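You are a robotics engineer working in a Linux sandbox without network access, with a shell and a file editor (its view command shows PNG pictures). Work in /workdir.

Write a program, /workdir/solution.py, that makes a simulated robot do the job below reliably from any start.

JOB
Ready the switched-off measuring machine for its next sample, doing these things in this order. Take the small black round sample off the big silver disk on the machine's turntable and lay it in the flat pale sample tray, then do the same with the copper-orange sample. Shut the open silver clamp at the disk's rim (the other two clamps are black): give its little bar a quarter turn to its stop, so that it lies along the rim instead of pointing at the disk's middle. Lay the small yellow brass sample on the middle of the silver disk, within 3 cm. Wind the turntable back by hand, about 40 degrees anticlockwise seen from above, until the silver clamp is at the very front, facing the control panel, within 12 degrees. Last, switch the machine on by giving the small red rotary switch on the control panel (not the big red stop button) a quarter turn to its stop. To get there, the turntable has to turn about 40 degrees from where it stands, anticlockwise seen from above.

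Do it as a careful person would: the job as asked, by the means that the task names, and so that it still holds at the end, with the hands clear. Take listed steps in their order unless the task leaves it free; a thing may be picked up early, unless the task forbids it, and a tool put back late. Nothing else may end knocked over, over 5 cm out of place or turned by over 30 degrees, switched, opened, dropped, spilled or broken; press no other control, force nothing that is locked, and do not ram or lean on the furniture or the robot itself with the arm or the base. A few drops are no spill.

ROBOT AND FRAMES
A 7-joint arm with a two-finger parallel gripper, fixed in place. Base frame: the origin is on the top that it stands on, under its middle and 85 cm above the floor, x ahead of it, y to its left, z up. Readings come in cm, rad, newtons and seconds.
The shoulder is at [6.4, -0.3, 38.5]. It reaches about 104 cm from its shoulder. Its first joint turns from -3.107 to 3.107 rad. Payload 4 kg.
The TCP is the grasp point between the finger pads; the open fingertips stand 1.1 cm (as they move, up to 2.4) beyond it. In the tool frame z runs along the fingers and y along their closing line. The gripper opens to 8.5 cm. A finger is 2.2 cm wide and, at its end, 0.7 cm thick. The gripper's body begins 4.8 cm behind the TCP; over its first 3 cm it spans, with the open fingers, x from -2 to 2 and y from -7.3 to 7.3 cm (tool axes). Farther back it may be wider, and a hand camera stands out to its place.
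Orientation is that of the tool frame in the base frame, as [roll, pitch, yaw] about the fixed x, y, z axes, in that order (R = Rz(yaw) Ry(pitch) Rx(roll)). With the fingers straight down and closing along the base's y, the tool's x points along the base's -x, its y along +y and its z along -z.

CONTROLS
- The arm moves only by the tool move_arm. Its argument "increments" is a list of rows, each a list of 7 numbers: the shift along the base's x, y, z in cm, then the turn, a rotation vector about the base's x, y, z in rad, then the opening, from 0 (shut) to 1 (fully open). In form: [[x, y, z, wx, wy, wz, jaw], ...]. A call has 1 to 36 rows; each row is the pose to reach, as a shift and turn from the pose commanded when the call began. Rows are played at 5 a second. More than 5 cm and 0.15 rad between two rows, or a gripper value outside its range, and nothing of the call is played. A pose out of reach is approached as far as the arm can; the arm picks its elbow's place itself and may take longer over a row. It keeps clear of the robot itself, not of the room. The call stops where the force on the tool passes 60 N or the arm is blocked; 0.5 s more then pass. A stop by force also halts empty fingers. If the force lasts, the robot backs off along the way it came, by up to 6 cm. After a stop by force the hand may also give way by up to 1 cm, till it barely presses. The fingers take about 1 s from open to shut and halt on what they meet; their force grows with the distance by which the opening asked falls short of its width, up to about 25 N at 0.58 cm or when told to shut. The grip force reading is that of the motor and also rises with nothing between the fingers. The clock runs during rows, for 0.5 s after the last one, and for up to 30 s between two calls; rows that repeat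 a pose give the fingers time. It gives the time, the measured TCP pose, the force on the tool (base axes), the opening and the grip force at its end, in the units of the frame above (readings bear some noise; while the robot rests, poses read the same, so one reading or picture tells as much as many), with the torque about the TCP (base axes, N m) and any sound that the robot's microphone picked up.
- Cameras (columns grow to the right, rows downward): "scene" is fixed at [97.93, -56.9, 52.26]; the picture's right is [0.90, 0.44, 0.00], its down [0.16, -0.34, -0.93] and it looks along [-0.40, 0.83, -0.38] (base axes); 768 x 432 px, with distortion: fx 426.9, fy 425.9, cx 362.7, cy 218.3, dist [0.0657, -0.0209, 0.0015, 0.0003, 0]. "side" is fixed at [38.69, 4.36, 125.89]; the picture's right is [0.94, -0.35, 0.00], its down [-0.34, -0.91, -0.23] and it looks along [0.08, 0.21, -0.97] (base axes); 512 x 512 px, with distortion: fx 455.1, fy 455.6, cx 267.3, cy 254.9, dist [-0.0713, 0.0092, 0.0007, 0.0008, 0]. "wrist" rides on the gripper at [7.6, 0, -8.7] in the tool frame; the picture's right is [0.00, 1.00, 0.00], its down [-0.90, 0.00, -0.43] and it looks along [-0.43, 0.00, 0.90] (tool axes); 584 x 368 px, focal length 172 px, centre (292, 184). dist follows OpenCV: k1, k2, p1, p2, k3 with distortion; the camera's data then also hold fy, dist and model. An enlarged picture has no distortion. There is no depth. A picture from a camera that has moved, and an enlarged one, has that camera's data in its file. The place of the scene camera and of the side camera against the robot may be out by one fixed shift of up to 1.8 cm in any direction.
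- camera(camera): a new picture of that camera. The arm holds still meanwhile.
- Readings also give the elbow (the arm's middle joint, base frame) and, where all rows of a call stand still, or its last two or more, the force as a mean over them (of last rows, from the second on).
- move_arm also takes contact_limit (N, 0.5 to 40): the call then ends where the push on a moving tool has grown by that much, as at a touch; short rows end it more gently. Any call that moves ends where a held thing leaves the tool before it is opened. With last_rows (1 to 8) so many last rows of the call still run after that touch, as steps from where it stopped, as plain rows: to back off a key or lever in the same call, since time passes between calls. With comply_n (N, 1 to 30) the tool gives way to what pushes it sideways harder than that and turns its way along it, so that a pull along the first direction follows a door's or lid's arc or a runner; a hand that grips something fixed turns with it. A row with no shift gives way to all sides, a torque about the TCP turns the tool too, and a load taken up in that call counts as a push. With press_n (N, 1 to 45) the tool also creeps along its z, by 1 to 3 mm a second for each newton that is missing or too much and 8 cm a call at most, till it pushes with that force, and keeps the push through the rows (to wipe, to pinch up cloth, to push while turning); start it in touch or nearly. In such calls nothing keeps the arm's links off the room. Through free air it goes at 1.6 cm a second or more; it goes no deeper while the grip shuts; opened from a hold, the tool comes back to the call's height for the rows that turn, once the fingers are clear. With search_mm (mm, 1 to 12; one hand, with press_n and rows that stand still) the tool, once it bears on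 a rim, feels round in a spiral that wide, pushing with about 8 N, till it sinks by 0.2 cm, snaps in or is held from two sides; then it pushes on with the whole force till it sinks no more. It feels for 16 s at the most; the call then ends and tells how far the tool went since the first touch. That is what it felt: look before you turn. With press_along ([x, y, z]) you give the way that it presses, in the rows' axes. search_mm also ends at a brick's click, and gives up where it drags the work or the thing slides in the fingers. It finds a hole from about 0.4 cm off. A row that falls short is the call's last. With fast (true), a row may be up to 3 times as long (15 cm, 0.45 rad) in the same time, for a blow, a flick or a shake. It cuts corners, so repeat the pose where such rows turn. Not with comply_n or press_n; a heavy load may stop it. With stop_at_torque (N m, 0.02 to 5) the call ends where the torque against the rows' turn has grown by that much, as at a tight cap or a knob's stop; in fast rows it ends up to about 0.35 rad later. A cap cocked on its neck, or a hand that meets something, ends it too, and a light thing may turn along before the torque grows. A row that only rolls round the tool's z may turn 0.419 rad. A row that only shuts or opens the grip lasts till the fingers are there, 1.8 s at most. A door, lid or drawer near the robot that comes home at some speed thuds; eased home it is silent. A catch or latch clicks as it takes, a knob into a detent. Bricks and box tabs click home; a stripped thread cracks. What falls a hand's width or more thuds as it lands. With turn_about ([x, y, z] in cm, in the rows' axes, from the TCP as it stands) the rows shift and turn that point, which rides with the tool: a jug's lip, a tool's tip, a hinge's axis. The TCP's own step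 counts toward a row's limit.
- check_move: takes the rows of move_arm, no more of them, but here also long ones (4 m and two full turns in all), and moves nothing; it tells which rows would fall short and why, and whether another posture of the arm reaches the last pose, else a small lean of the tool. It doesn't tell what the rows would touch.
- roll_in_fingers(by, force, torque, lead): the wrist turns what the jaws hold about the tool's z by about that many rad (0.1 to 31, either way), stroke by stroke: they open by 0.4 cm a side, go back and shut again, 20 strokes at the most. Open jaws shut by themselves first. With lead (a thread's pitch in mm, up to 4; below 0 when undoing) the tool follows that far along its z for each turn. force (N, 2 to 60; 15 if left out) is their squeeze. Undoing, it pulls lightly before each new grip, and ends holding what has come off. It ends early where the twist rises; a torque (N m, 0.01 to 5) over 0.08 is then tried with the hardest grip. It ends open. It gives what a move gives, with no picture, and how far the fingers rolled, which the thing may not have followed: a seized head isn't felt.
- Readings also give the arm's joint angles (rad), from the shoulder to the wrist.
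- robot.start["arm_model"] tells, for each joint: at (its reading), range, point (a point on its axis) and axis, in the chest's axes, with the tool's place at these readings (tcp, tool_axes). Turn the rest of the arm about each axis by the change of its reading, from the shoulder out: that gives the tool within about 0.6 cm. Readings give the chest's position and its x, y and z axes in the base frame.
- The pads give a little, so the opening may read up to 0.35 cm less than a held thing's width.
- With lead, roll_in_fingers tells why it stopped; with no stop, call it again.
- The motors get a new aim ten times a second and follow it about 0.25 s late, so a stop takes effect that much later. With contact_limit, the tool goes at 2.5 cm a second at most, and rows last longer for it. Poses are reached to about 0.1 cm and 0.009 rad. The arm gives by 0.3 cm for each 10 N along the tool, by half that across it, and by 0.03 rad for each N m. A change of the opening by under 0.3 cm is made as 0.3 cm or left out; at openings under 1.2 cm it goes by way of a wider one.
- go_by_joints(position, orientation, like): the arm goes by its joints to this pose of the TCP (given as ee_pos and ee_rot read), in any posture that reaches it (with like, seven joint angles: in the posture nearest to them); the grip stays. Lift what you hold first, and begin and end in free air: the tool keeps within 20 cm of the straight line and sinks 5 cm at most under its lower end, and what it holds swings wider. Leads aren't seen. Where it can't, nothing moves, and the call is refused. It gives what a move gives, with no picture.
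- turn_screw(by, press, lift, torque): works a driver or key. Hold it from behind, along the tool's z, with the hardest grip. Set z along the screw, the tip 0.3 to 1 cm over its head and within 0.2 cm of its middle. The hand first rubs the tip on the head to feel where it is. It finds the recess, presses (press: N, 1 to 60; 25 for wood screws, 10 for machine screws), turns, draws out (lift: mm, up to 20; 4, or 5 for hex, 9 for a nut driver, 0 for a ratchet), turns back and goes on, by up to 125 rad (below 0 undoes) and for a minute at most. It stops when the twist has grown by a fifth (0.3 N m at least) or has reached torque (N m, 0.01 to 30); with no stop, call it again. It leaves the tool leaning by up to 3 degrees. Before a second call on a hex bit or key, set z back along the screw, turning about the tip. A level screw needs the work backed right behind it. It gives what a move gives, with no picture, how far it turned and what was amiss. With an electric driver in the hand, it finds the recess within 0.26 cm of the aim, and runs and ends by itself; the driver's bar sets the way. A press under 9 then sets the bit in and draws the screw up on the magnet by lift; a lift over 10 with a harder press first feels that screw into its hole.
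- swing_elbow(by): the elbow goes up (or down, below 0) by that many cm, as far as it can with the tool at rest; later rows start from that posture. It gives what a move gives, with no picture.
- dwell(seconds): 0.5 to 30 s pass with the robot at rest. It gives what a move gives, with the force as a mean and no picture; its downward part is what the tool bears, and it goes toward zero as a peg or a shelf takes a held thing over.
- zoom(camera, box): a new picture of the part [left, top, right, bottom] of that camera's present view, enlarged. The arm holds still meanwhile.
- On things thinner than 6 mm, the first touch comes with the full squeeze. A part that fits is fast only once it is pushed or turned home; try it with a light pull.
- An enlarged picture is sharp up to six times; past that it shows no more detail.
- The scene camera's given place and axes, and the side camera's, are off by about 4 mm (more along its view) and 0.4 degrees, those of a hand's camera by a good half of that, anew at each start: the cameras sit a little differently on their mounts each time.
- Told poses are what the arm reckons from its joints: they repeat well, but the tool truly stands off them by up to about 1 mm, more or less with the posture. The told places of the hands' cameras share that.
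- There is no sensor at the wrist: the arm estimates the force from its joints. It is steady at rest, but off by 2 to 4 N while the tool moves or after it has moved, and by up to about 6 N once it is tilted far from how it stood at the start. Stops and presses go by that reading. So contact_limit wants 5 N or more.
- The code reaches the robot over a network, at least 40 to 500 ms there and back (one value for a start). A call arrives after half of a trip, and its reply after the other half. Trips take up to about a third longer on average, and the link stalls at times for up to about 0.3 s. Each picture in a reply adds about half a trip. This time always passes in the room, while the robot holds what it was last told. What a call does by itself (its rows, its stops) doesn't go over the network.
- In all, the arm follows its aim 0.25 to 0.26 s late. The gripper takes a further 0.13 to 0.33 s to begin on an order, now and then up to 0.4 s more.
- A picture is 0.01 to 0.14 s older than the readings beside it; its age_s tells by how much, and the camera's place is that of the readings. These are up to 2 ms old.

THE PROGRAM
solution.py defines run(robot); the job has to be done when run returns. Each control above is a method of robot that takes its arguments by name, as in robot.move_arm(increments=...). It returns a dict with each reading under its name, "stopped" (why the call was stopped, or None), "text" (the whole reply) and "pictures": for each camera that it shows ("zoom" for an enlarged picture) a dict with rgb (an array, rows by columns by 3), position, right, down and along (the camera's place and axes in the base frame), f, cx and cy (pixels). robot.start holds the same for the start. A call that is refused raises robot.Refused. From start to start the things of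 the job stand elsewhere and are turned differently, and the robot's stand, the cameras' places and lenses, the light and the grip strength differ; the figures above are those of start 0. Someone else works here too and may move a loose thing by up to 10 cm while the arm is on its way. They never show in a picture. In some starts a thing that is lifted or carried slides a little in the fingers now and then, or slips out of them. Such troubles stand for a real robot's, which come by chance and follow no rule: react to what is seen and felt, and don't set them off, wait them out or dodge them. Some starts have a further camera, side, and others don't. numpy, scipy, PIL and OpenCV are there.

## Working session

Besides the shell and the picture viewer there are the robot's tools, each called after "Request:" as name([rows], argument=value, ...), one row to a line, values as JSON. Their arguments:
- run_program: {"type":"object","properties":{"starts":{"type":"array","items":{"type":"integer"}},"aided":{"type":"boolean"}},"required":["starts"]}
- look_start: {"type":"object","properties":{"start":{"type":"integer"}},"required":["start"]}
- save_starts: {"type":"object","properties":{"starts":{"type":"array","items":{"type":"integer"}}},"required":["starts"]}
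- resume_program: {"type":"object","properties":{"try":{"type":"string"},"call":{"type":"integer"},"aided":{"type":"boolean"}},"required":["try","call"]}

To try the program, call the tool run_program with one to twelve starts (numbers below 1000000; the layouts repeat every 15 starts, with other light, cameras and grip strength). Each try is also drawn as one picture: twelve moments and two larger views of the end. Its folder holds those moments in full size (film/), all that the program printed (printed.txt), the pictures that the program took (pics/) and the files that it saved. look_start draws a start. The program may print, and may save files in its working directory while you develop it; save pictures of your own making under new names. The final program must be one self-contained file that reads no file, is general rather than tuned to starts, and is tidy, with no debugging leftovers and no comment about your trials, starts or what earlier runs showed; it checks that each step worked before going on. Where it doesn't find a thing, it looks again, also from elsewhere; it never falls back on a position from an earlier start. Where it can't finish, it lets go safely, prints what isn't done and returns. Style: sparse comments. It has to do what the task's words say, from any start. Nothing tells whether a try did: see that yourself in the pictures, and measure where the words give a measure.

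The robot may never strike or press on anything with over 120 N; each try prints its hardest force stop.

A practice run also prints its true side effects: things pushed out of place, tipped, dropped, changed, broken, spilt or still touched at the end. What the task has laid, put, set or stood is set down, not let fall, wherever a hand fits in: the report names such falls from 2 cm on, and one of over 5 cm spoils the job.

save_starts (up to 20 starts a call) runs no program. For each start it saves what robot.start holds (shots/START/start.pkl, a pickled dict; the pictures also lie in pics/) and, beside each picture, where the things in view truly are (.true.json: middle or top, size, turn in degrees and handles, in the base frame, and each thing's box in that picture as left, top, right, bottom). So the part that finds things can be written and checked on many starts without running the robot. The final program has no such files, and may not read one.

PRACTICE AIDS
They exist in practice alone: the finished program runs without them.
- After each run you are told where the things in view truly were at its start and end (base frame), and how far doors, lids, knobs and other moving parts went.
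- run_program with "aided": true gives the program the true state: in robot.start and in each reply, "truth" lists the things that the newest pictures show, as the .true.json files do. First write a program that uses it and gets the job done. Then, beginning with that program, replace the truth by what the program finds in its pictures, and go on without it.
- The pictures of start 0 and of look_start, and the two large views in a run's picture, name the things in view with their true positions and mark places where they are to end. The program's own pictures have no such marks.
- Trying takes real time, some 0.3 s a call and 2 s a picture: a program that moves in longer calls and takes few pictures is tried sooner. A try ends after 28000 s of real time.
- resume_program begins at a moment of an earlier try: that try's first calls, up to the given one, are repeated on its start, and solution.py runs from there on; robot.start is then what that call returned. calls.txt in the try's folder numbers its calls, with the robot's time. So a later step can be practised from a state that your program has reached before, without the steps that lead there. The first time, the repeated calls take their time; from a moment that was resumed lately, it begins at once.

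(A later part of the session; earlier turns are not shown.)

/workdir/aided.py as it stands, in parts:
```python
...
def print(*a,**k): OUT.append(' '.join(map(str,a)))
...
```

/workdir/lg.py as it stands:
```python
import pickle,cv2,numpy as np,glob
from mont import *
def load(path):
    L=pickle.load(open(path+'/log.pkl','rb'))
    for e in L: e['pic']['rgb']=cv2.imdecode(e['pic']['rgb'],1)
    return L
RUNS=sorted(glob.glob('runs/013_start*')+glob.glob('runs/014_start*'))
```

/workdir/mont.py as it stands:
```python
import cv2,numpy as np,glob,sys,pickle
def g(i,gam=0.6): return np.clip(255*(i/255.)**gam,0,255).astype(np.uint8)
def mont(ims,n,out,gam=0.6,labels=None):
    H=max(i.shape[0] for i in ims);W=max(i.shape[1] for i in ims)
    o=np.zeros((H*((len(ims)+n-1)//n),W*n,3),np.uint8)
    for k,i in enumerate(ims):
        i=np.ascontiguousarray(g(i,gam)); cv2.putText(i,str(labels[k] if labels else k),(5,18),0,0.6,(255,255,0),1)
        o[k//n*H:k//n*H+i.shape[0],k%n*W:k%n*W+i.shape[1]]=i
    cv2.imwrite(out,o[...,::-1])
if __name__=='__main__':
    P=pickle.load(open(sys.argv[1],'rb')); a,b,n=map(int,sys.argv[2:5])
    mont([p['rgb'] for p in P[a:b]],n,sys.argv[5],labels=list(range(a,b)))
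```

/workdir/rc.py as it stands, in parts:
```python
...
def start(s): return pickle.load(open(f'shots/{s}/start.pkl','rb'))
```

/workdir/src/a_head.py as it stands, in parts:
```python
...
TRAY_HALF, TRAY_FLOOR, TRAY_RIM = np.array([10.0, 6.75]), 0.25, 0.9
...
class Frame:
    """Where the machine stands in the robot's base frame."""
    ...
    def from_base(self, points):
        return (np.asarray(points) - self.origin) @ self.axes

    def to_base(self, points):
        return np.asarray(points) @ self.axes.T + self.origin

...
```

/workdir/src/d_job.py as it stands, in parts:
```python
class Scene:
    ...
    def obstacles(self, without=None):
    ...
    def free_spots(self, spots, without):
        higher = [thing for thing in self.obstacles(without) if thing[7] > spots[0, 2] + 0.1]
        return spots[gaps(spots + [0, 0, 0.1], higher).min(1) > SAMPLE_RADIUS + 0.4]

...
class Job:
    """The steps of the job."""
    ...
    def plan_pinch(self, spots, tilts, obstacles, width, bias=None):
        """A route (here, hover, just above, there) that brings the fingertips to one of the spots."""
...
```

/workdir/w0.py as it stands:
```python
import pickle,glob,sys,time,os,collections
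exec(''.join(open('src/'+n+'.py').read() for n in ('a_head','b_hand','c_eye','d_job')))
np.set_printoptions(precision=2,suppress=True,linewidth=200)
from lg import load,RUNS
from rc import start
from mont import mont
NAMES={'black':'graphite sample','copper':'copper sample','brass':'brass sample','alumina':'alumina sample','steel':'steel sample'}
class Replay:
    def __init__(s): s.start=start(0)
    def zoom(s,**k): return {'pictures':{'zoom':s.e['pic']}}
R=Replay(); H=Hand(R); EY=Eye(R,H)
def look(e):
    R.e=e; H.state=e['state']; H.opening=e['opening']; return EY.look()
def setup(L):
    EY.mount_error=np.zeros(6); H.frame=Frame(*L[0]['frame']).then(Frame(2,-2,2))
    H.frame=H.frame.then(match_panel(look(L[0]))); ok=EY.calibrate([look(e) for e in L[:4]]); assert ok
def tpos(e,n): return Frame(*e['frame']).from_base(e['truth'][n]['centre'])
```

View /workdir/runs/016_start22/film.png

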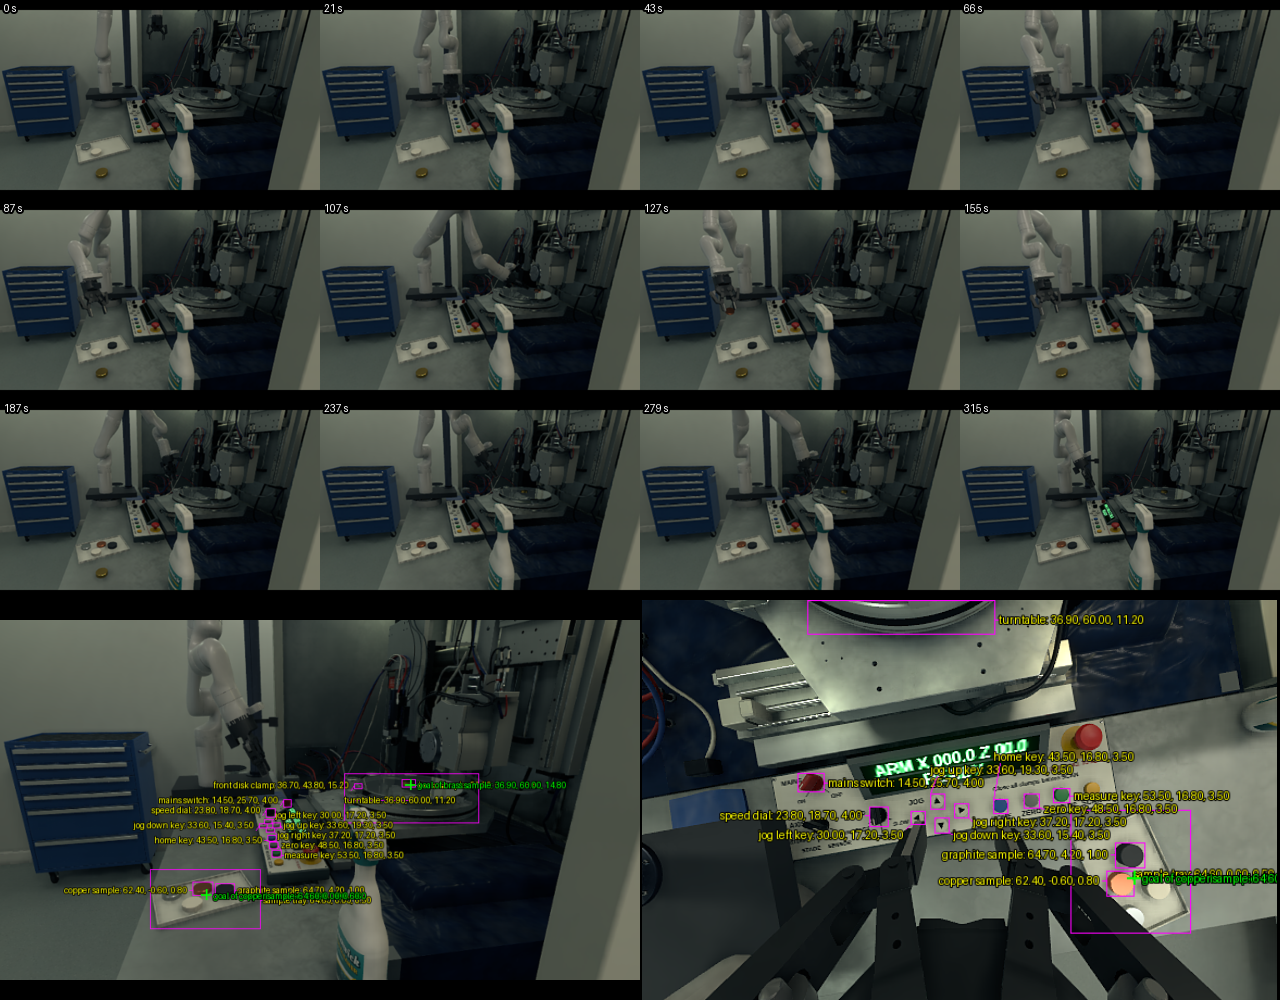

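```bash
cd /workdir && tail -25 runs/014_start22/log.txt | cut -c1-200; cat > w7.py <<'E'
from w0 import *
L=load('runs/014_start22'); e=L[-1]; print(e['tag'],e['state']['joint angles'])
R.start=start(7); J=Job(R); h=J.hand; h.frame=Frame(*e['frame']); h.state=e['state']; h.opening=0; sc=J.scene; T=e['truth']
sc.tray=Frame(*tpos(e,'sample tray')[:2],T['sample tray']['yaw']); sc.strangers=[sc.tray.from_base([*tpos(e,n)[:2],.25]) for n in ('alumina sample','steel sample')]
sc.samples={'brass':tpos(e,'brass sample')-[0,0,.6]}
print(h.pose,[ (k,tpos(e,n)) for k,n in NAMES.items()])
if tpos(e,'graphite sample')[2]<2: sc.samples['black']=tpos(e,'graphite sample')-[0,0,.7]
grid = np.array(list(itertools.product(np.arange(-7, 7.1), np.arange(-4, 4.1), [TRAY_FLOOR])))
sp=sc.free_spots(sc.tray.to_base(grid),'copper'); print(len(sp))
for tilts in ((60,62),(50,60),(50,),(40,)):
    r=J.plan_pinch(sp,tilts,sc.obstacles('copper'),5.0,0.04*np.linalg.norm(sp-sc.tray.origin,axis=1)); print(tilts,None if r is None else r[-1])
E
python3 w7.py
```

```text
True
q [ 0.09  0.35 -0.01  2.32 -0.92  0.54  2.11]
find black [ 0.   0.  14.8] tray [65.15 11.32 14.8 ] q [ 0.47  0.46 -0.21  2.   -0.92  0.49  1.71] 27.0
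  plan (array([ 0.05, -1.01, 17.23, 92.82, 50.  ]), array([ 0.3 , -5.99,  6.  ,  0.  ,  0.  ])) 0.2s
   held graphite sample [-0.69 -0.06  1.92] tilt 0 [36.8, 60.0, 15.5] 3.97 38.4
  plan None 0.4s
Traceback (most recent call last):
  File "solution.py", line 665, in run
    for k in ('black','copper'): j.transfer(k,TILTS_FOR_TRAY,j.lay_in_tray,j.lies_in_tray)
                                 ~~~~~~~~~~^^^^^^^^^^^^^^^^^^^^^^^^^^^^^^^^^^^^^^^^^^^^^^^
  File "solution.py", line 507, in transfer
    lay(kind)
    ~~~^^^^^^
  File "solution.py", line 473, in lay_in_tray
    raise Failure("there is no room in the tray")
<run_path>.Failure: there is no room in the tray

tray [-0.497, 0.653, -0.201, 2.183, -1.813, 0.248, 2.574]
[ 15.88 -65.47  15.53  25.11  29.79] [('black', array([ 16.2, -65.3,  13.5])), ('copper', array([-2.1,  9.9, 15.3])), ('brass', array([ 44.3, -59.2,   0.6])), ('alumina', array([ 31.6, -62.2,   0.9])), ('steel', array([ 26.4, -66.8,   0.8]))]
53
(60, 62) None
(50, 60) None
(50,) None
(40,) [ 25.62 -57.77   2.82  42.66  40.  ]
```

```bash
cd /workdir && cat build.sh && wc -l src/*.py && cat src/a_head.py src/b_hand.py
```

```text
#!/bin/sh
cd /workdir; cat src/a_head.py src/b_hand.py src/c_eye.py src/d_job.py > final.py
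if [ "$1" = final ]; then cp final.py solution.py; else cat final.py spy.py > solution.py; fi
python3 -m py_compile solution.py
  222 src/a_head.py
  160 src/b_hand.py
  298 src/c_eye.py
  434 src/d_job.py
 1114 total
"""Readies the measuring machine for its next sample.

Lengths are in cm and angles in degrees. Work is done in the machine's frame: the origin is under
the turntable's middle at bench height, x runs along the control panel and y away from it.
A pose is (x, y, z, heading, tilt): the fingers lean by tilt from straight down towards heading,
and their closing line stays level.
"""
import copy
import itertools

import cv2
import numpy as np
from scipy import ndimage
from scipy.optimize import least_squares, minimize
from scipy.spatial.transform import Rotation

FULL_OPEN, FOLDED_SPAN = 8.52, 24.5
CAMERA_MOUNT = np.array([7.6, 0, -8.7])
SAMPLE_RADIUS = 2.0
THICKNESS = {"black": 1.4, "copper": 1.0, "brass": 1.2}
DISK_TOP, DISK_RADIUS = 14.8, 15.1
TRAY_HALF, TRAY_FLOOR, TRAY_RIM = np.array([10.0, 6.75]), 0.25, 0.9
RING_TOP, RING_RADIUS, STAGE_TOP, PANEL_TOP = 13.1, 19.4, 9.1, 3.0
CLAMP_RADIUS, BAR_TOP, LUG_WIDTH = 16.15, 15.5, 2.3
CLAMP_SPACING = (0, 123.5, 240.5)
SWITCH, BLADE_TOP, SWITCH_ON = np.array([-22.3, -34.3]), 5.3, 45.0
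FRONT = -90.0
HIT = 100.0  # the cost of a route that touches something
ROUND, SURELY_ROUND = 0.33, 0.57  # scores of a sample's outline

COLOURS = {"red": (356, 16, 0.42), "yellow": (44, 16, 0.35), "green": (145, 28, 0.25), "blue": (217, 22, 0.28),
           "copper": (18, 10, 0.4), "brass": (45, 15, 0.4)}  # hue, its spread, least saturation
COLOURED_CONTROLS = [("blue", (6.6, -43.2, 3.6)), ("green", (16.6, -43.2, 3.6)), ("yellow", (21.6, -43.2, 3.6)),
                     ("red", (21.0, -35.3, 5.8)), ("red", (-22.3, -34.3, 4.2))]

GRASP_OPENING, RELEASE_OPENING = 5.8, 5.0
TILTS_FOR_TRAY, TILTS_FOR_DISK = (50, 42, 60), (42, 34, 50, 60)
EXITS = [(2.5, 6, 6), (1.3, 9, 3), (0.6, 9, 1.5), (0.6, 14, 2)]  # straight up, then back and up
GATE = (0, -22, 22, 70, 35)

# A pose of the hand, the middle of what it looks at, and how far around that.
DISK_VIEWS = [(pose, (0, 0, 15), 17) for pose in ((0, -20, 27, 90, 35), (-5, -22, 25, 75, 35), (5, -21, 24, 100, 40))]
STAGE_VIEWS = [((0, -32, 26, 80, 25), (0, -20, 9), 26)]
BENCH_VIEWS = [((8, -55, 25, 5, 20), (22, -55, 0), 24), ((28, -55, 24, 5, 35), (44, -55, 0), 24),
               ((28, -42, 24, 20, 25), (42, -44, 0), 22), ((28, -64, 24, -5, 25), (42, -62, 0), 22),
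               ((0, -54, 26, 70, 25), (0, -50, 0), 30)]
PANEL_VIEWS = [((0, -44, 22, 80, 25), (0, -39, 3), 28), ((12, -53, 13, 70, 45), (14, -41, 3), 11),
               ((9, -45, 14, 0, 15), (14, -41, 3), 11), ((8, -55, 25, 5, 20), (16, -43, 3), 14)]


def box(x0, x1, y0, y1, z0, z1, berth=1.0):
    """An obstacle: middle, half sizes, corner radius, turn, heights, and the room it is given."""
    return [(x0 + x1) / 2, (y0 + y1) / 2, (x1 - x0) / 2, (y1 - y0) / 2, 0, 0, z0, z1, berth]


def post(xy, radius, z0, z1, berth=0.4):
    return [xy[0], xy[1], 0, 0, radius, 0, z0, z1, berth]


WORKPLACE = [
    box(-99, 99, -72, -31, -9, 0, 0.1),                # bench
    box(-29.5, 26.5, -46.4, -31.5, 0, PANEL_TOP, 0.4),  # control panel
    box(-8.1, 1.7, -45.9, -39.4, 0, 3.8, 0.4),         # its keys
    box(5.4, 22.9, -44.4, -42, 0, 3.8, 0.4),
    box(-15, 15.5, -38.7, -32, 0, 5.6),                # display
    post((21.3, -35.3), 2.5, 0, 7.2, 1.0),             # stop button
    post((-22.6, -41.3), 1.5, 0, 5.4),                 # dials
    post((-13.0, -41.3), 1.5, 0, 5.4),
    post(SWITCH, 1.5, 0, BLADE_TOP),
    box(-36, 22, -25, 25, 0, STAGE_TOP, 0.1),          # stage
    box(-33, -19, -13, 9, 0, 13),                      # belt pulleys
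    post((0, 0), RING_RADIUS, 0, RING_TOP, 0.1),
    post((0, 0), DISK_RADIUS, 0, DISK_TOP, 0.1),
    box(-15.2, -8.9, -3.8, 2.5, 25.1, 31),             # probe
    box(-9, -7.8, -1.6, -0.8, 25.7, 27.8, 0.6),
    post((-12.3, -0.2), 3.3, 30, 47, 1.0),
    box(-26, -15, -1.5, 12, 26.8, 43),                 # its bracket
    box(-42, -22, 7, 16, 26.8, 50),
    box(-42, -11, 2, 14, 46, 85),                      # its carriage
    box(-13, -4.5, 0.5, 8, 38.5, 62, 0.6),             # its leads
    box(8.4, 12, -2.7, 5, 23.8, 35),                   # sensor head
    box(11.3, 32, -4.4, 15, 23.9, 42),
    box(5, 13, -3.2, 4, 34.5, 43, 0.6),                # its leads
    box(7, 36, 0.5, 15, 42, 85),                       # its carriage
    box(-60, 70, 13, 40, 40, 62),                      # gantry
    box(-70, -38, -20, 8, 0, 52),                      # air hoses
    box(52.5, 66, -40, -31.5, 0, 28),                  # spray bottle
    post((80, -53), 15.5, 0, 8, 1.0),                  # spare disk
]


class Failure(Exception):
    """A step can't be finished."""


def unit(angle):
    angle = np.radians(angle)
    return np.stack([np.cos(angle), np.sin(angle)], -1)


def bearing(vector):
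    return np.degrees(np.arctan2(vector[..., 1], vector[..., 0]))


def wrap(angle, period=360):
    return (angle + period / 2) % period - period / 2


def about_z(angle):
    return Rotation.from_euler("z", angle, degrees=True).as_matrix()


def tool_axes(pose):
    """The tool's x, y and z as columns, for one pose or many."""
    pose = np.asarray(pose, float)
    ch, sh = np.moveaxis(unit(pose[..., 3]), -1, 0)
    ct, st = np.moveaxis(unit(pose[..., 4]), -1, 0)
    return np.stack([np.stack([ch * ct, sh, ch * st], -1),
                     np.stack([sh * ct, -ch, sh * st], -1),
                     np.stack([st, 0 * st, -ct], -1)], -2)


def fingertip(width):
    """How far the fingertips stand beyond the TCP at this opening."""
    return np.sqrt(5.715 ** 2 - (width / 2 - 0.6) ** 2) - 3.3


def pinch_pose(xy, z, heading, tilt, width):
    """The pose that brings the lowest edge of the fingertips to this place."""
    pose = np.array([*xy, z, heading, tilt], float)
    pose[:3] -= tool_axes(pose) @ [-1.1 * np.clip(tilt / 20, -1, 1), 0, fingertip(width)]
    return pose


def shifted(pose, back=0.0, up=0.0):
    return pose + [*(-back * unit(pose[3])), up, 0, 0]


def hand_spheres(width):
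    """The hand as spheres (x, y, z, radius) in the tool frame."""
    half, tip = width / 2, fingertip(width)
    spheres = [(0, 0, z, 3.9) for z in (-12.5, -15, -18, -21, -24)] + [(0, 0, -27, 4.6), (0, 0, -31, 5.6)]
    spheres += [(8.3, 0, -10.2, 2.0), (5.6, 0, -11.6, 1.0)]
    for side in (-1, 1):
        spheres += [(0, 2.2 * side, -7, 2.3), (0, 1.2 * side, -10.5, 3.2)]
        spheres += [(6.2, y * side, -15.5, 1.9) for y in (1, 3.2)]
        spheres += [(-4.6, 0.8 * side, z, 1.2) for z in (-9.1, -11.3)]
        knuckle, joint = np.array([5.2 + 0.13 * width, -8.4]), np.array([half + 2.1, tip - 4.9])
        for x in (-1, 1):
            spheres += [(1.05 * x, y * side, z, 1.0) for y, z in np.linspace(knuckle, joint, 4)]
            spheres += [(0.75 * x, (half + 0.35) * side, tip - z, 0.35) for z in (0.35, 1.0)]
            spheres += [(0.5 * x, (half + 0.7) * side, tip - z, 0.65) for z in (1.2, 2.4, 3.6)]
    return np.array(spheres)


def gaps(points, obstacles):
    """Distances from points (..., 3) to each obstacle (last axis)."""
    x, y, half_x, half_y, radius, turn, z0, z1, _ = np.asarray(obstacles, np.float32).T
    points = points.astype(np.float32)
    cos, sin = unit(turn).T
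    dx, dy, z = points[..., :1] - x, points[..., 1:2] - y, points[..., 2:]
    a, b = np.abs(dx * cos + dy * sin) - half_x, np.abs(dy * cos - dx * sin) - half_y

    def corner(u, v):
        return np.sqrt(np.maximum(u, 0) ** 2 + np.maximum(v, 0) ** 2) + np.minimum(np.maximum(u, v), 0)

    return corner(corner(a, b) - radius, np.maximum(z0 - z, z - z1))


class Frame:
    """Where the machine stands in the robot's base frame."""

    def __init__(self, x=0.0, y=0.0, yaw=0.0):
        self.place = (x, y, yaw)
        self.origin, self.axes = np.array([x, y, 0.0]), about_z(yaw)

    def from_base(self, points):
        return (np.asarray(points) - self.origin) @ self.axes

    def to_base(self, points):
        return np.asarray(points) @ self.axes.T + self.origin

    def then(self, inner):
        return Frame(*self.to_base(inner.origin)[:2], self.place[2] + inner.place[2])


class Chain:
    """The arm's kinematics in the base frame, for many postures at once."""

    def __init__(self, start):
        model, chest = start["arm_model"], np.array(start["chest position"])
        self.rest, self.limits = np.array(model["at"]), np.array(model["range"]).T
        self.points, self.tcp = model["point"] + chest, model["tcp"] + chest
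        self.axes, self.tool = np.array(model["axis"]), np.array(model["tool_axes"]).T
        links = np.linalg.norm(np.diff([*self.points[1::2], self.tcp], axis=0), axis=1)
        self.reach, self.hand_length = links[0] + links[1], links[2]

    def forward(self, joints):
        turn, shift = np.tile(np.eye(3), (len(joints), 1, 1)), np.zeros((len(joints), 3))
        points, axes = [], []
        for point, axis, angle in zip(self.points, self.axes, (joints - self.rest).T):
            points.append(turn @ point + shift)
            axes.append(turn @ axis)
            turn = turn @ Rotation.from_rotvec(angle[:, None] * axis).as_matrix()
            shift = points[-1] - turn @ point
        return turn @ self.tcp + shift, turn @ self.tool, np.stack(points, 1), np.stack(axes, 1)

    def follow(self, joints, places, turns, rounds=2):
        """Moves the joints as little as possible towards the poses, as the arm's controller does."""
        for left in range(rounds, -1, -1):
            tcp, tool, points, axes = self.forward(joints)
            twist = Rotation.from_matrix(turns @ tool.transpose(0, 2, 1)).as_rotvec()
            error = np.hstack([(places - tcp) / 100, twist])
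            if not left:
                return joints, points, np.abs(error).max(1)
            jacobian = np.concatenate([np.cross(axes, tcp[:, None] - points) / 100, axes], 2)
            normal = jacobian.transpose(0, 2, 1) @ jacobian + 1e-4 * np.eye(6)
            step = (jacobian @ np.linalg.solve(normal, error[..., None]))[..., 0]
            joints = np.clip(joints + step / np.maximum(1, np.abs(step).max(1, keepdims=True) / 0.4), *self.limits)

    def room(self, joints):
        return np.minimum(joints - self.limits[0], self.limits[1] - joints).min(1)


def along(routes, step=2.5, turn=7.0):
    """Poses at short steps along routes (..., waypoints, 5), without the first."""
    legs = []
    for a, b in itertools.pairwise(np.moveaxis(np.asarray(routes, float), -2, 0)):
        change = b - a
        size = max(np.linalg.norm(change[..., :3], axis=-1).max() / step,
                   np.linalg.norm(change[..., 3:], axis=-1).max() / turn)
        if size > 0 or not legs:
            legs.append(np.linspace(a, b, int(size) + 2)[1:])
    return np.concatenate(legs)


def crowding(points, radii, obstacles):
    """A cost for spheres (..., n, 3) coming near the obstacles; it passes HIT where they touch."""
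    clearance = (gaps(points, obstacles) - radii[:, None].astype(np.float32)).min(-2)
    berth = np.array(obstacles)[:, -1]
    return (np.exp(-clearance.clip(0) / berth) + HIT * (clearance < 0) * (1 - clearance)).sum(-1)


def hand_crowding(poses, width, obstacles, loaded=False):
    spheres = hand_spheres(width)
    axes = tool_axes(poses)
    points, radii = poses[..., None, :3] + spheres[:, :3] @ np.swapaxes(axes, -1, -2), spheres[:, 3]
    if loaded:
        middle = poses[..., :3] + axes @ [-1.1, 0, fingertip(2 * SAMPLE_RADIUS)]
        rim = np.column_stack([(SAMPLE_RADIUS - 0.4) * unit(np.arange(0, 360, 36)), np.full(10, 0.45)])
        points, radii = np.concatenate([points, middle[..., None, :] + rim], -2), np.append(radii, [0.4] * 10)
    return crowding(points, radii, obstacles)


class Hand:
    """Moves the arm in the machine's frame, rehearsing routes against the obstacles first."""

    def __init__(self, robot):
        self.robot, self.state = robot, robot.start
        self.chain, self.frame = Chain(robot.start), Frame()
        self.opening = FULL_OPEN

    @property
    def width(self):
        return self.state["grip_width"]

    @property
    def loaded(self):
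        return self.opening == 0 and self.width > 0.6

    @property
    def joints(self):
        return np.array(self.state["joint angles"])

    @property
    def turn(self):
        return Rotation.from_euler("xyz", self.state["ee_rot"]).as_matrix()

    @property
    def pose(self):
        place, axes = self.frame.from_base(self.state["ee_pos"]), self.frame.axes.T @ self.turn
        roughly = self.outward(place) + np.degrees(self.joints[6]) / 2
        heading = roughly + wrap(bearing(axes[:, 1]) + 90 - roughly)
        return np.array([*place, heading, np.degrees(np.arctan2(axes[:2, 2] @ unit(heading), -axes[2, 2]))])

    def outward(self, place):
        """The heading that points from the shoulder to this place."""
        return bearing(np.asarray(place)[..., :2] - self.frame.from_base(self.chain.points[0])[:2])

    def in_base(self, poses):
        return self.frame.to_base(poses[..., :3]), self.frame.axes @ tool_axes(poses)

    def move(self, *route, step=4.0, turn=7.5, rest=0, aim=None, **options):
        """Goes straight through the poses; tells why it was stopped, if it was.

        An arm that pushes lags behind the pose it was last given, which then has to be passed as aim.
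        """
        poses = along([self.pose if aim is None else aim, *route], step, turn)
        poses = np.vstack([poses, np.tile(poses[-1], (rest, 1))])
        for part in np.array_split(poses, -(-len(poses) // 36)):
            here, facing = (self.state["ee_pos"], self.turn) if aim is None else self.in_base(aim)
            places, turns = self.in_base(part)
            rows = np.column_stack([places - here, Rotation.from_matrix(turns @ facing.T).as_rotvec(),
                                    np.full(len(part), self.opening / FULL_OPEN)])
            self.state = self.robot.move_arm(increments=rows.tolist(), **options)
            if stopped := self.state["stopped"]:
                if self.loaded and abs(self.width - 2 * SAMPLE_RADIUS) > 0.2:
                    self.grip(0)  # shows whether anything is still between the fingers
                return stopped
        return None

    def grip(self, opening):
        self.opening = opening
        self.state = self.robot.move_arm(increments=[[0, 0, 0, 0, 0, 0, opening / FULL_OPEN]] * 3)
        return self.width

    def arm_cost(self, routes, obstacles):
        """What the routes cost the arm: nearness to obstacles and to joint limits, and poses out of reach."""
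        joints, cost = np.tile(self.joints, (len(routes), 1)), np.zeros(len(routes))
        share = np.linspace(0, 1, 7)[:, None]
        for poses in along(routes, 4.0, 9.0):
            joints, points, error = self.chain.follow(joints, *self.in_base(poses), rounds=3)
            elbow, wrist = points[:, None, 3], points[:, None, 5]
            forearm = self.frame.from_base(elbow + share * (wrist - elbow))
            strain = np.exp(-self.chain.room(joints) / 0.12) + np.exp((0.3 - np.abs(joints[:, 3])) / 0.12)
            strain += np.exp((30 - elbow[:, 0, 2]) / 10) + HIT * (error > 0.01)
            cost = np.maximum(cost, crowding(forearm, np.full(7, 5.5), obstacles) + strain)
        return cost

    def wrist(self, poses):
        return poses[..., :3] - self.chain.hand_length * tool_axes(poses)[..., 2]

    def choose(self, routes, obstacles, width, loaded, bias):
        """The best of the routes, which all begin at the present pose, or None if none is free."""
        routes = np.asarray(routes, float)
        span = np.linalg.norm(self.frame.to_base(self.wrist(routes[:, -1])) - self.chain.points[1], axis=1)
        strain = np.maximum(span - self.chain.reach + 2, (FOLDED_SPAN - span) / 2 + 1)
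        cost = bias + np.exp(strain.clip(max=9)) + hand_crowding(routes[:, -1], width, obstacles, loaded)
        short = np.argsort(cost)[:150]
        crowded = np.array([hand_crowding(poses, width, obstacles, loaded) for poses in along(routes[short], 2.0)])
        at_first = hand_crowding(routes[0, 0], width, obstacles, loaded)
        crowded = np.maximum(crowded - at_first * (at_first > HIT), 0)
        cost = cost[short] + crowded.max(0) + crowded.mean(0) + self.arm_cost(routes[short], obstacles)
        return routes[short[cost.argmin()]] if cost.min() < HIT else None

    def travel(self, goals, obstacles):
        """Goes by a free route to one of the poses, the first for choice; tells whether it got there."""
        here, routes, costs = self.pose, [], []
        for rank, goal in enumerate(np.reshape(goals, (-1, 5)).astype(float)):
            for back, up, away, above in itertools.product((0, 6, 14), (0, 4, 10), (0, 8), (0, 8)):
                routes.append([here, shifted(here, back, up), shifted(goal, away, above), goal])
                costs.append(0.1 * rank + 0.01 * (back + up + away + above))
        route = self.choose(routes, obstacles, self.width, self.loaded, np.array(costs))
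        return route is not None and not self.move(*route[1:], rest=1)

    def swing_to(self, pose):
        """Goes to the pose by the joints, ending with the elbow up; tells whether that was possible."""
        joints = self.upright(np.asarray(pose, float))
        place, turn = self.in_base(np.asarray(pose, float))
        try:
            self.state = self.robot.go_by_joints(position=place.tolist(), like=joints.tolist(),
                                                 orientation=Rotation.from_matrix(turn).as_euler("xyz").tolist())
        except self.robot.Refused:
            return False
        return not self.state["stopped"]

    def upright(self, pose):
        """The joint angles for the pose with the elbow up and the forearm least twisted."""
        outward = self.outward(self.wrist(pose))
        joints = np.radians([[wrap(outward + self.frame.place[2]), 35, 0, 100, 0, 45 - pose[4], pose[3] - outward]])
        for _ in range(20):
            joints[:, 2] /= 2
            if abs(joints[0, 4]) > 1.9:
                joints[:, 4:] = wrap(joints[:, 4:] * [1, -1, 1] + [np.pi, 0, np.pi], 2 * np.pi)
            joints = self.chain.follow(joints, *self.in_base(pose[None]))[0]
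        return joints[0]

    def untwist(self, slack=0.5):
        """Undoes the drift of the elbow and the wrist that straight moves leave."""
        drift = np.abs(self.upright(self.pose) - self.joints)
        if (drift[2] > slack or drift.max() > 3 * slack) and not self.swing_to(self.pose):
            self.state = self.robot.swing_elbow(by=20)
```

```bash
cd /workdir && cat src/c_eye.py
```

```text
def has_colour(rgb, colour):
    hsv = cv2.cvtColor(np.float32(rgb).reshape(-1, 1, 3), cv2.COLOR_RGB2HSV).reshape(np.shape(rgb))
    hue, spread, saturation = COLOURS[colour]
    return (np.abs(wrap(hsv[..., 0] - hue)) < spread) & (hsv[..., 1] > saturation)


def circle(radius, count=90):
    """An outline is two rows of complex numbers: its points and their normals."""
    normals = np.exp(2j * np.pi * np.arange(count) / count)
    return np.array([radius * normals, normals])


def rectangle(half_x, half_y, step, middle=0.0):
    sides = []
    for normal, across, length in ((1, half_x, half_y), (1j, half_y, half_x)):
        points = normal * (across + 1j * np.arange(step / 2 - length, length, step))
        sides += [[middle + sign * points, np.full(len(points), normal)] for sign in (-1, 1)]
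    return np.hstack(sides)


SAMPLE_OUTLINE = circle(SAMPLE_RADIUS - 0.03)
TRAY_OUTLINE = np.hstack([rectangle(*(TRAY_HALF - inset), 0.15) for inset in (0, 0.3)])
BAR_OUTLINE = np.hstack([rectangle(1.9, 0.46, 0.05), circle(0.21, 80)])
BLADE_OUTLINE = np.hstack([rectangle(1.38, 0.42, 0.05), rectangle(0.45, 0.085, 0.02, middle=0.9)])
CORNER_OUTLINE = np.hstack([[way * np.arange(0.3, 3, 0.1), np.full(27, 1j * way)] for way in (1, -1j)])
PANEL_MARKS = [(circle(1.13), (x, -43.2, 3.7)) for x in (6.63, 11.63, 16.63, 21.63)]
PANEL_MARKS += [(circle(2.7), (20.95, -35.27, 3.1)), (CORNER_OUTLINE, (-29.3, -32.2, 3.1))]


class View:
    """A picture, and its camera as it stands in the machine's frame."""

    def __init__(self, picture, frame):
        self.place = frame.from_base(picture["position"])
        self.axes = frame.axes.T @ np.transpose([picture[axis] for axis in ("right", "down", "along")])
        self.focus = np.array([picture["f"], picture.get("fy", picture["f"])])
        self.middle = np.array([picture["cx"], picture["cy"]]) - 0.5
        self.distortion = np.array(picture.get("dist", np.zeros(5)), float)
        rgb = np.float32(picture["rgb"]) + 4
        level = rgb.mean(2, keepdims=True)
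        self.rgb = rgb / np.median((rgb / level)[level[..., 0] >= np.median(level)], axis=0)
        self.clear = np.ones(rgb.shape[:2], np.uint8)

    def moved(self, place, axes):
        view = copy.copy(self)
        view.place, view.axes = place, axes
        return view

    def corrected(self, error):
        """The view with its camera shifted and turned in its own axes."""
        turn = Rotation.from_rotvec(error[3:], degrees=True).as_matrix()
        return self.moved(self.place + self.axes @ error[:3], self.axes @ turn)

    def hide(self, middles, radii):
        rows, columns = self.clear.shape
        rays = self.rays(np.dstack(np.meshgrid(np.arange(1.5, columns, 4), np.arange(1.5, rows, 4))))
        rays /= np.linalg.norm(rays, axis=1, keepdims=True)
        towards = middles - self.place
        clear = (rays @ towards.T < np.sqrt((towards ** 2).sum(1) - radii ** 2)).all(1)
        self.clear = cv2.resize(np.uint8(clear).reshape(-1, len(np.arange(1.5, columns, 4))), (columns, rows))

    def project(self, points):
        seen = (np.asarray(points, float) - self.place) @ self.axes
        x, y = np.moveaxis(seen[..., :2] / seen[..., 2:].clip(0.1), -1, 0).clip(-3, 3)
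        k1, k2, p1, p2, _ = self.distortion
        square = (x * x + y * y).clip(max=2)
        radial = 1 + k1 * square + k2 * square ** 2 + 2 * (p1 * y + p2 * x)
        return np.stack([x * radial + p2 * square, y * radial + p1 * square], -1) * self.focus + self.middle

    def rays(self, pixels):
        flat = (np.reshape(pixels, (-1, 1, 2)) - self.middle) / self.focus
        flat = cv2.undistortPoints(flat, np.eye(3), self.distortion)[:, 0]
        return np.column_stack([flat, np.ones(len(flat))]) @ self.axes.T

    def on_level(self, pixels, z):
        rays = self.rays(pixels)
        return self.place + rays * ((z - self.place[2]) / rays[:, 2].clip(max=-1e-3))[:, None]

    def patches(self, colour, z):
        """Places of the patches of this colour that would be the size of a key at height z."""
        mask = has_colour(cv2.GaussianBlur(self.rgb, (0, 0), 0.6), colour)
        _, _, stats, middles = cv2.connectedComponentsWithStats(np.uint8(mask))
        places, pixels = self.on_level(middles, z), stats[:, cv2.CC_STAT_AREA]
        area = pixels * ((places - self.place) @ self.axes[:, 2] / self.focus[0]) ** 2
        return places[(pixels > 3) & (area > 0.5) & (area < 40), :2]


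class Plan:
    """One level as a view shows it, drawn from above at scale pixels to the cm.

    Edges are kept as complex numbers with twice the edge's angle, and of length 1 where distinct.
    A crisp plan leaves out soft shadows, and faint edges beside strong ones.
    """

    def __init__(self, view, middle, half, z, scale, crisp=False):
        steps = np.arange(-round(half * scale), round(half * scale) + 1) / scale
        self.xy, self.scale = np.dstack(np.meshgrid(steps, steps)) + middle[:2], scale
        pixels = np.float32(view.project(np.dstack([self.xy, np.full(self.xy.shape[:2], z)])))
        self.seen = cv2.remap(view.clear, pixels, None, cv2.INTER_NEAREST, borderValue=0) > 0

        def typical(values):
            return np.median(values[self.seen]) if self.seen.any() else 1.0

        blur = max(0.5, 0.4 * typical(np.hypot(*np.gradient(pixels[..., 0]))))
        self.rgb = cv2.remap(cv2.GaussianBlur(view.rgb, (0, 0), blur), pixels, None, cv2.INTER_LINEAR,
                             borderMode=cv2.BORDER_REPLICATE)
        soft = cv2.GaussianBlur(np.sqrt(self.rgb), (0, 0), 0.7)
        if crisp:
            soft -= cv2.GaussianBlur(soft, (0, 0), 2)
        edges = ((cv2.Scharr(soft, -1, 1, 0) + 1j * cv2.Scharr(soft, -1, 0, 1)) ** 2).sum(2)
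        strength = np.abs(edges)
        nearby, grain = ndimage.maximum_filter(strength, 7 if crisp else 3), (5 if crisp else 2) * typical(strength)
        self.edges = self.seen * edges / (nearby + grain + 0.1)

    def scores(self, outline, turn=0.0):
        """How well the outline, turned so, lies on edges at every place: 1 at best."""
        points, normals = outline * np.exp(1j * np.radians(turn))
        size = int(np.abs(points).max() * self.scale) + 4
        cells = tuple(np.rint(size + self.scale * part).astype(int) for part in (points.imag, points.real))

        def total(image, weights):
            kernel = np.zeros((2 * size + 1, 2 * size + 1), np.float32)
            np.add.at(kernel, cells, weights / len(points))
            kernel = cv2.GaussianBlur(kernel, (0, 0), 0.7)
            return cv2.filter2D(np.float32(image), -1, kernel, borderType=cv2.BORDER_CONSTANT)

        fit = total(self.edges.real, (normals ** 2).real) + total(self.edges.imag, (normals ** 2).imag)
        return fit / total(self.seen, 1).clip(0.7)

    def score(self, outline, place):
        points, normals = outline * np.exp(1j * np.radians(place[2]))
        cells = (points + complex(*(place[:2] - self.xy[0, 0]))) * self.scale
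        edges, seen = (ndimage.map_coordinates(image, [cells.imag, cells.real], order=1)
                       for image in (self.edges, self.seen))
        return (edges / normals ** 2).real.mean() / max(seen.mean(), 0.7)

    def refine(self, outline, place):
        """The best (x, y, turn) near this one, and its score."""
        steps = np.array([1, 1, 57 / np.abs(outline[0]).max()]) / self.scale
        options = {"initial_simplex": place + np.vstack([np.zeros(3), np.diag(steps)]), "xatol": 0.02, "fatol": 1e-3}
        best = minimize(lambda trial: -self.score(outline, trial), place, method="Nelder-Mead", options=options)
        return best.x, -best.fun

    def rounds(self):
        """The places of sample-sized round tops that are in full view."""
        scores = self.scores(SAMPLE_OUTLINE)
        peaks = (scores == ndimage.maximum_filter(scores, 4 * self.scale + 1)) & (scores > 0.8 * ROUND)
        peaks &= ndimage.uniform_filter(np.float32(self.seen), 4 * self.scale + 1, mode="constant") > 0.85
        found = [self.refine(SAMPLE_OUTLINE, [*xy, 0]) for xy in self.xy[peaks]]
        return [place[:2] for place, score in found if score > ROUND]

    def colours(self, xy, inner, outer):
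        """The colours in a ring about a place, from dark to bright."""
        distance = np.linalg.norm(self.xy - xy, axis=2)
        rgb = self.rgb[(distance >= inner) & (distance < outer) & self.seen]
        return rgb[rgb.sum(1).argsort()] if len(rgb) else np.ones((1, 3))

    def brightness(self, xy, inner, outer):
        return np.median(self.colours(xy, inner, outer).mean(1))

    def kind_at(self, xy):
        """Which sample a round top is by its colour, if any. The disk is nearly as dark as the black one."""
        colours = self.colours(xy, 0, 1.6)
        unblinded = np.median(colours[:len(colours) // 3 + 1], axis=0)
        for kind in ("copper", "brass"):
            if has_colour(unblinded, kind):
                return kind
        dark = self.brightness(xy, 0, 1.6) < (1.0 if np.linalg.norm(xy) < DISK_RADIUS else 0.55) * self.brightness(xy, 3, 4.4)
        plain = colours[len(colours) * 9 // 10].sum() < 1.5 * unblinded.sum()
        return "black" if dark and plain and unblinded[0] < 1.05 * unblinded[2] else None


def search(view, outline, middle, reach, turns, scale, crisp=False):
    """The (x, y, turn) within reach of a place, and at its height, where the outline fits best, and its score."""
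    plan = Plan(view, middle, reach + np.abs(outline[0]).max() + 0.3, middle[2], scale, crisp)
    near = np.linalg.norm(plan.xy - middle[:2], axis=2) <= reach
    scores = np.array([plan.scores(outline, turn)[near] for turn in turns])
    turn, cell = np.unravel_index(scores.argmax(), scores.shape)
    return plan.refine(outline, [*plan.xy[near][cell], turns[turn]])


def match_panel(view):
    """Where the machine stands in the view's frame, by the pattern of the panel's coloured controls."""
    marks = np.array([place for _, place in COLOURED_CONTROLS])
    seen = [view.patches(colour, place[2]) for colour, place in COLOURED_CONTROLS]
    best, best_cost = None, 1.6
    for i, j in itertools.combinations(range(len(marks)), 2):
        span = (marks[j] - marks[i])[:2]
        for a, b in itertools.product(seen[i], seen[j]):
            if abs(np.linalg.norm(b - a) / np.linalg.norm(span) - 1) > 0.2:
                continue
            turn = bearing(b - a) - bearing(span)
            guess = (marks @ about_z(turn).T)[:, :2]
            origin = (a + b - guess[i] - guess[j]) / 2
            misses = [np.linalg.norm(spots - spot - origin, axis=1).min(initial=2.5) for spots, spot in zip(seen, guess)]
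            cost = np.square(np.divide(misses, 2.5)).sum()
            if cost < best_cost:
                best, best_cost = Frame(*origin, turn), cost
    return best


def match_round(view, spot, thickness):
    """The round top within 1 cm of a spot: the spot under it, and its score."""
    place, score = search(view, SAMPLE_OUTLINE, spot + [0, 0, thickness], 1.0, [0], 12)
    return np.array([*place[:2], spot[2]]), score


def match_tray(view, middle, reach):
    """The tray's (x, y, turn), if its rim shows on all four sides."""
    rough, _ = search(view, TRAY_OUTLINE, [*middle[:2], TRAY_RIM], reach, range(0, 180, 3), 4, crisp=True)
    place, _ = search(view, TRAY_OUTLINE, [*rough[:2], TRAY_RIM], 1.0, rough[2] + np.arange(-2, 2.1), 10, crisp=True)
    plan = Plan(view, place, 13, TRAY_RIM, 10, crisp=True)
    side = np.rint(np.angle(TRAY_OUTLINE[0].real / TRAY_HALF[0] + 1j * TRAY_OUTLINE[0].imag / TRAY_HALF[1], True) / 90)
    return place if all(plan.score(TRAY_OUTLINE[:, side % 4 == k], place) > 0.2 for k in range(4)) else None


def match_clamp(view, angle):
    """The silver clamp's pivot near this bearing, and how far its bar is from lying along the rim."""
    place, score = search(view, BAR_OUTLINE, [*(CLAMP_RADIUS * unit(angle)), BAR_TOP], 4.5, range(0, 180, 6), 16)
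    plan, pivot = Plan(view, place, 3, BAR_TOP, 16), place[:2]
    silver = plan.brightness(pivot, 0.35, 0.45) > max(1.5 * plan.brightness(pivot, 0, 0.12),
                                                      0.6 * plan.brightness(pivot, 2, 3))
    if score > 0.33 and silver and abs(np.linalg.norm(pivot) - CLAMP_RADIUS) < 0.8:
        return pivot, wrap(place[2] - bearing(pivot) - 135, 180) + 45
    return None


def match_switch(view):
    """The red switch's pivot, and how far it has yet to turn."""
    place, score = search(view, BLADE_OUTLINE, [*SWITCH, BLADE_TOP], 1.2, SWITCH_ON + np.arange(170, 281, 5), 25)
    colours = Plan(view, place, 1, BLADE_TOP, 16).colours(place[:2], 0, 0.3)
    if score > 0.33 and has_colour(np.median(colours, axis=0), "red"):
        return place[:2], place[2] - SWITCH_ON - 180
    return None


class Eye:
    """Takes pictures in the machine's frame."""

    def __init__(self, robot, hand):
        self.robot, self.hand = robot, hand
        self.first = View(robot.start["pictures"]["wrist"], Frame())
        self.mount = (self.first.place - robot.start["ee_pos"]) @ hand.turn, hand.turn.T @ self.first.axes
        self.mount_error = np.zeros(6)

    def overviews(self):
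        """Pictures of the whole scene: those from the start, then enlarged parts."""
        pictures = self.robot.start["pictures"]
        cameras = [camera for camera in ("wrist", "side", "scene") if camera in pictures]
        for camera in cameras:
            yield View(pictures[camera], Frame())
        for camera, i, j in itertools.product(cameras[::-1], (0, 1), (1, 0)):
            rows, columns = np.shape(pictures[camera]["rgb"])[:2]
            box = [i * columns // 3, j * rows // 3, (i + 2) * columns // 3, (j + 2) * rows // 3]
            yield View(self.robot.zoom(camera=camera, box=box)["pictures"]["zoom"], Frame())

    def look(self, middle=None, half=0.0):
        """A picture from the hand camera, enlarged about a place if one is given, with the hand blanked out."""
        hand = self.hand
        tcp, axes = hand.pose[:3], hand.frame.axes.T @ hand.turn
        size = np.array(self.first.clear.shape[::-1])
        low, high = np.zeros(2), size
        if middle is not None:
            rim = middle + np.column_stack([half * unit(np.arange(0, 360, 15)), np.zeros(24)])
            pixels = self.first.moved(tcp + axes @ self.mount[0], axes @ self.mount[1]).project(rim)
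            low, high = pixels.min(0).clip(0, size - 60), pixels.max(0).clip(60, size)
        reply = self.robot.zoom(camera="wrist", box=[int(edge) for edge in (*low, *high)])
        view = View(reply["pictures"]["zoom"], hand.frame).corrected(self.mount_error)
        spheres = hand_spheres(hand.width)
        if hand.loaded:
            spheres = np.vstack([spheres, [-1.1, 0, fingertip(hand.width), SAMPLE_RADIUS + 0.4]])
        spheres = spheres[spheres[:, 2] > -9]
        view.hide(tcp + spheres[:, :3] @ axes.T, spheres[:, 3] + 0.4)
        return view

    def calibrate(self, views):
        """Fits the machine's frame and the hand camera's mounting to the panel's marks; tells whether they fit."""
        sightings = []
        for view, (outline, mark) in itertools.product(views, PANEL_MARKS):
            place, score = search(view, outline, mark, 1.2, [0], 14)
            if score > 0.45:
                sightings.append((view, view.project([*place[:2], mark[2]]), mark))

        def misfit(values):
            frame, error = Frame(*values[:3]), values[3:]
            misses = [(frame.from_base(view.corrected(error).on_level(pixel, mark[2])[0]) - mark)[:2] / 0.08
                      for view, pixel, mark in sightings]
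            return np.concatenate([*misses, error / [0.17, 0.17, 0.3, 0.2, 0.2, 0.2], values[:3] / [1, 1, 0.7]])

        if len(sightings) < 6:
            return False
        fit = least_squares(misfit, np.zeros(9), loss="soft_l1")
        if np.median(np.abs(fit.fun)) > 2:
            return False
        self.hand.frame, self.mount_error = self.hand.frame.then(Frame(*fit.x[:3])), fit.x[3:]
        return True
```

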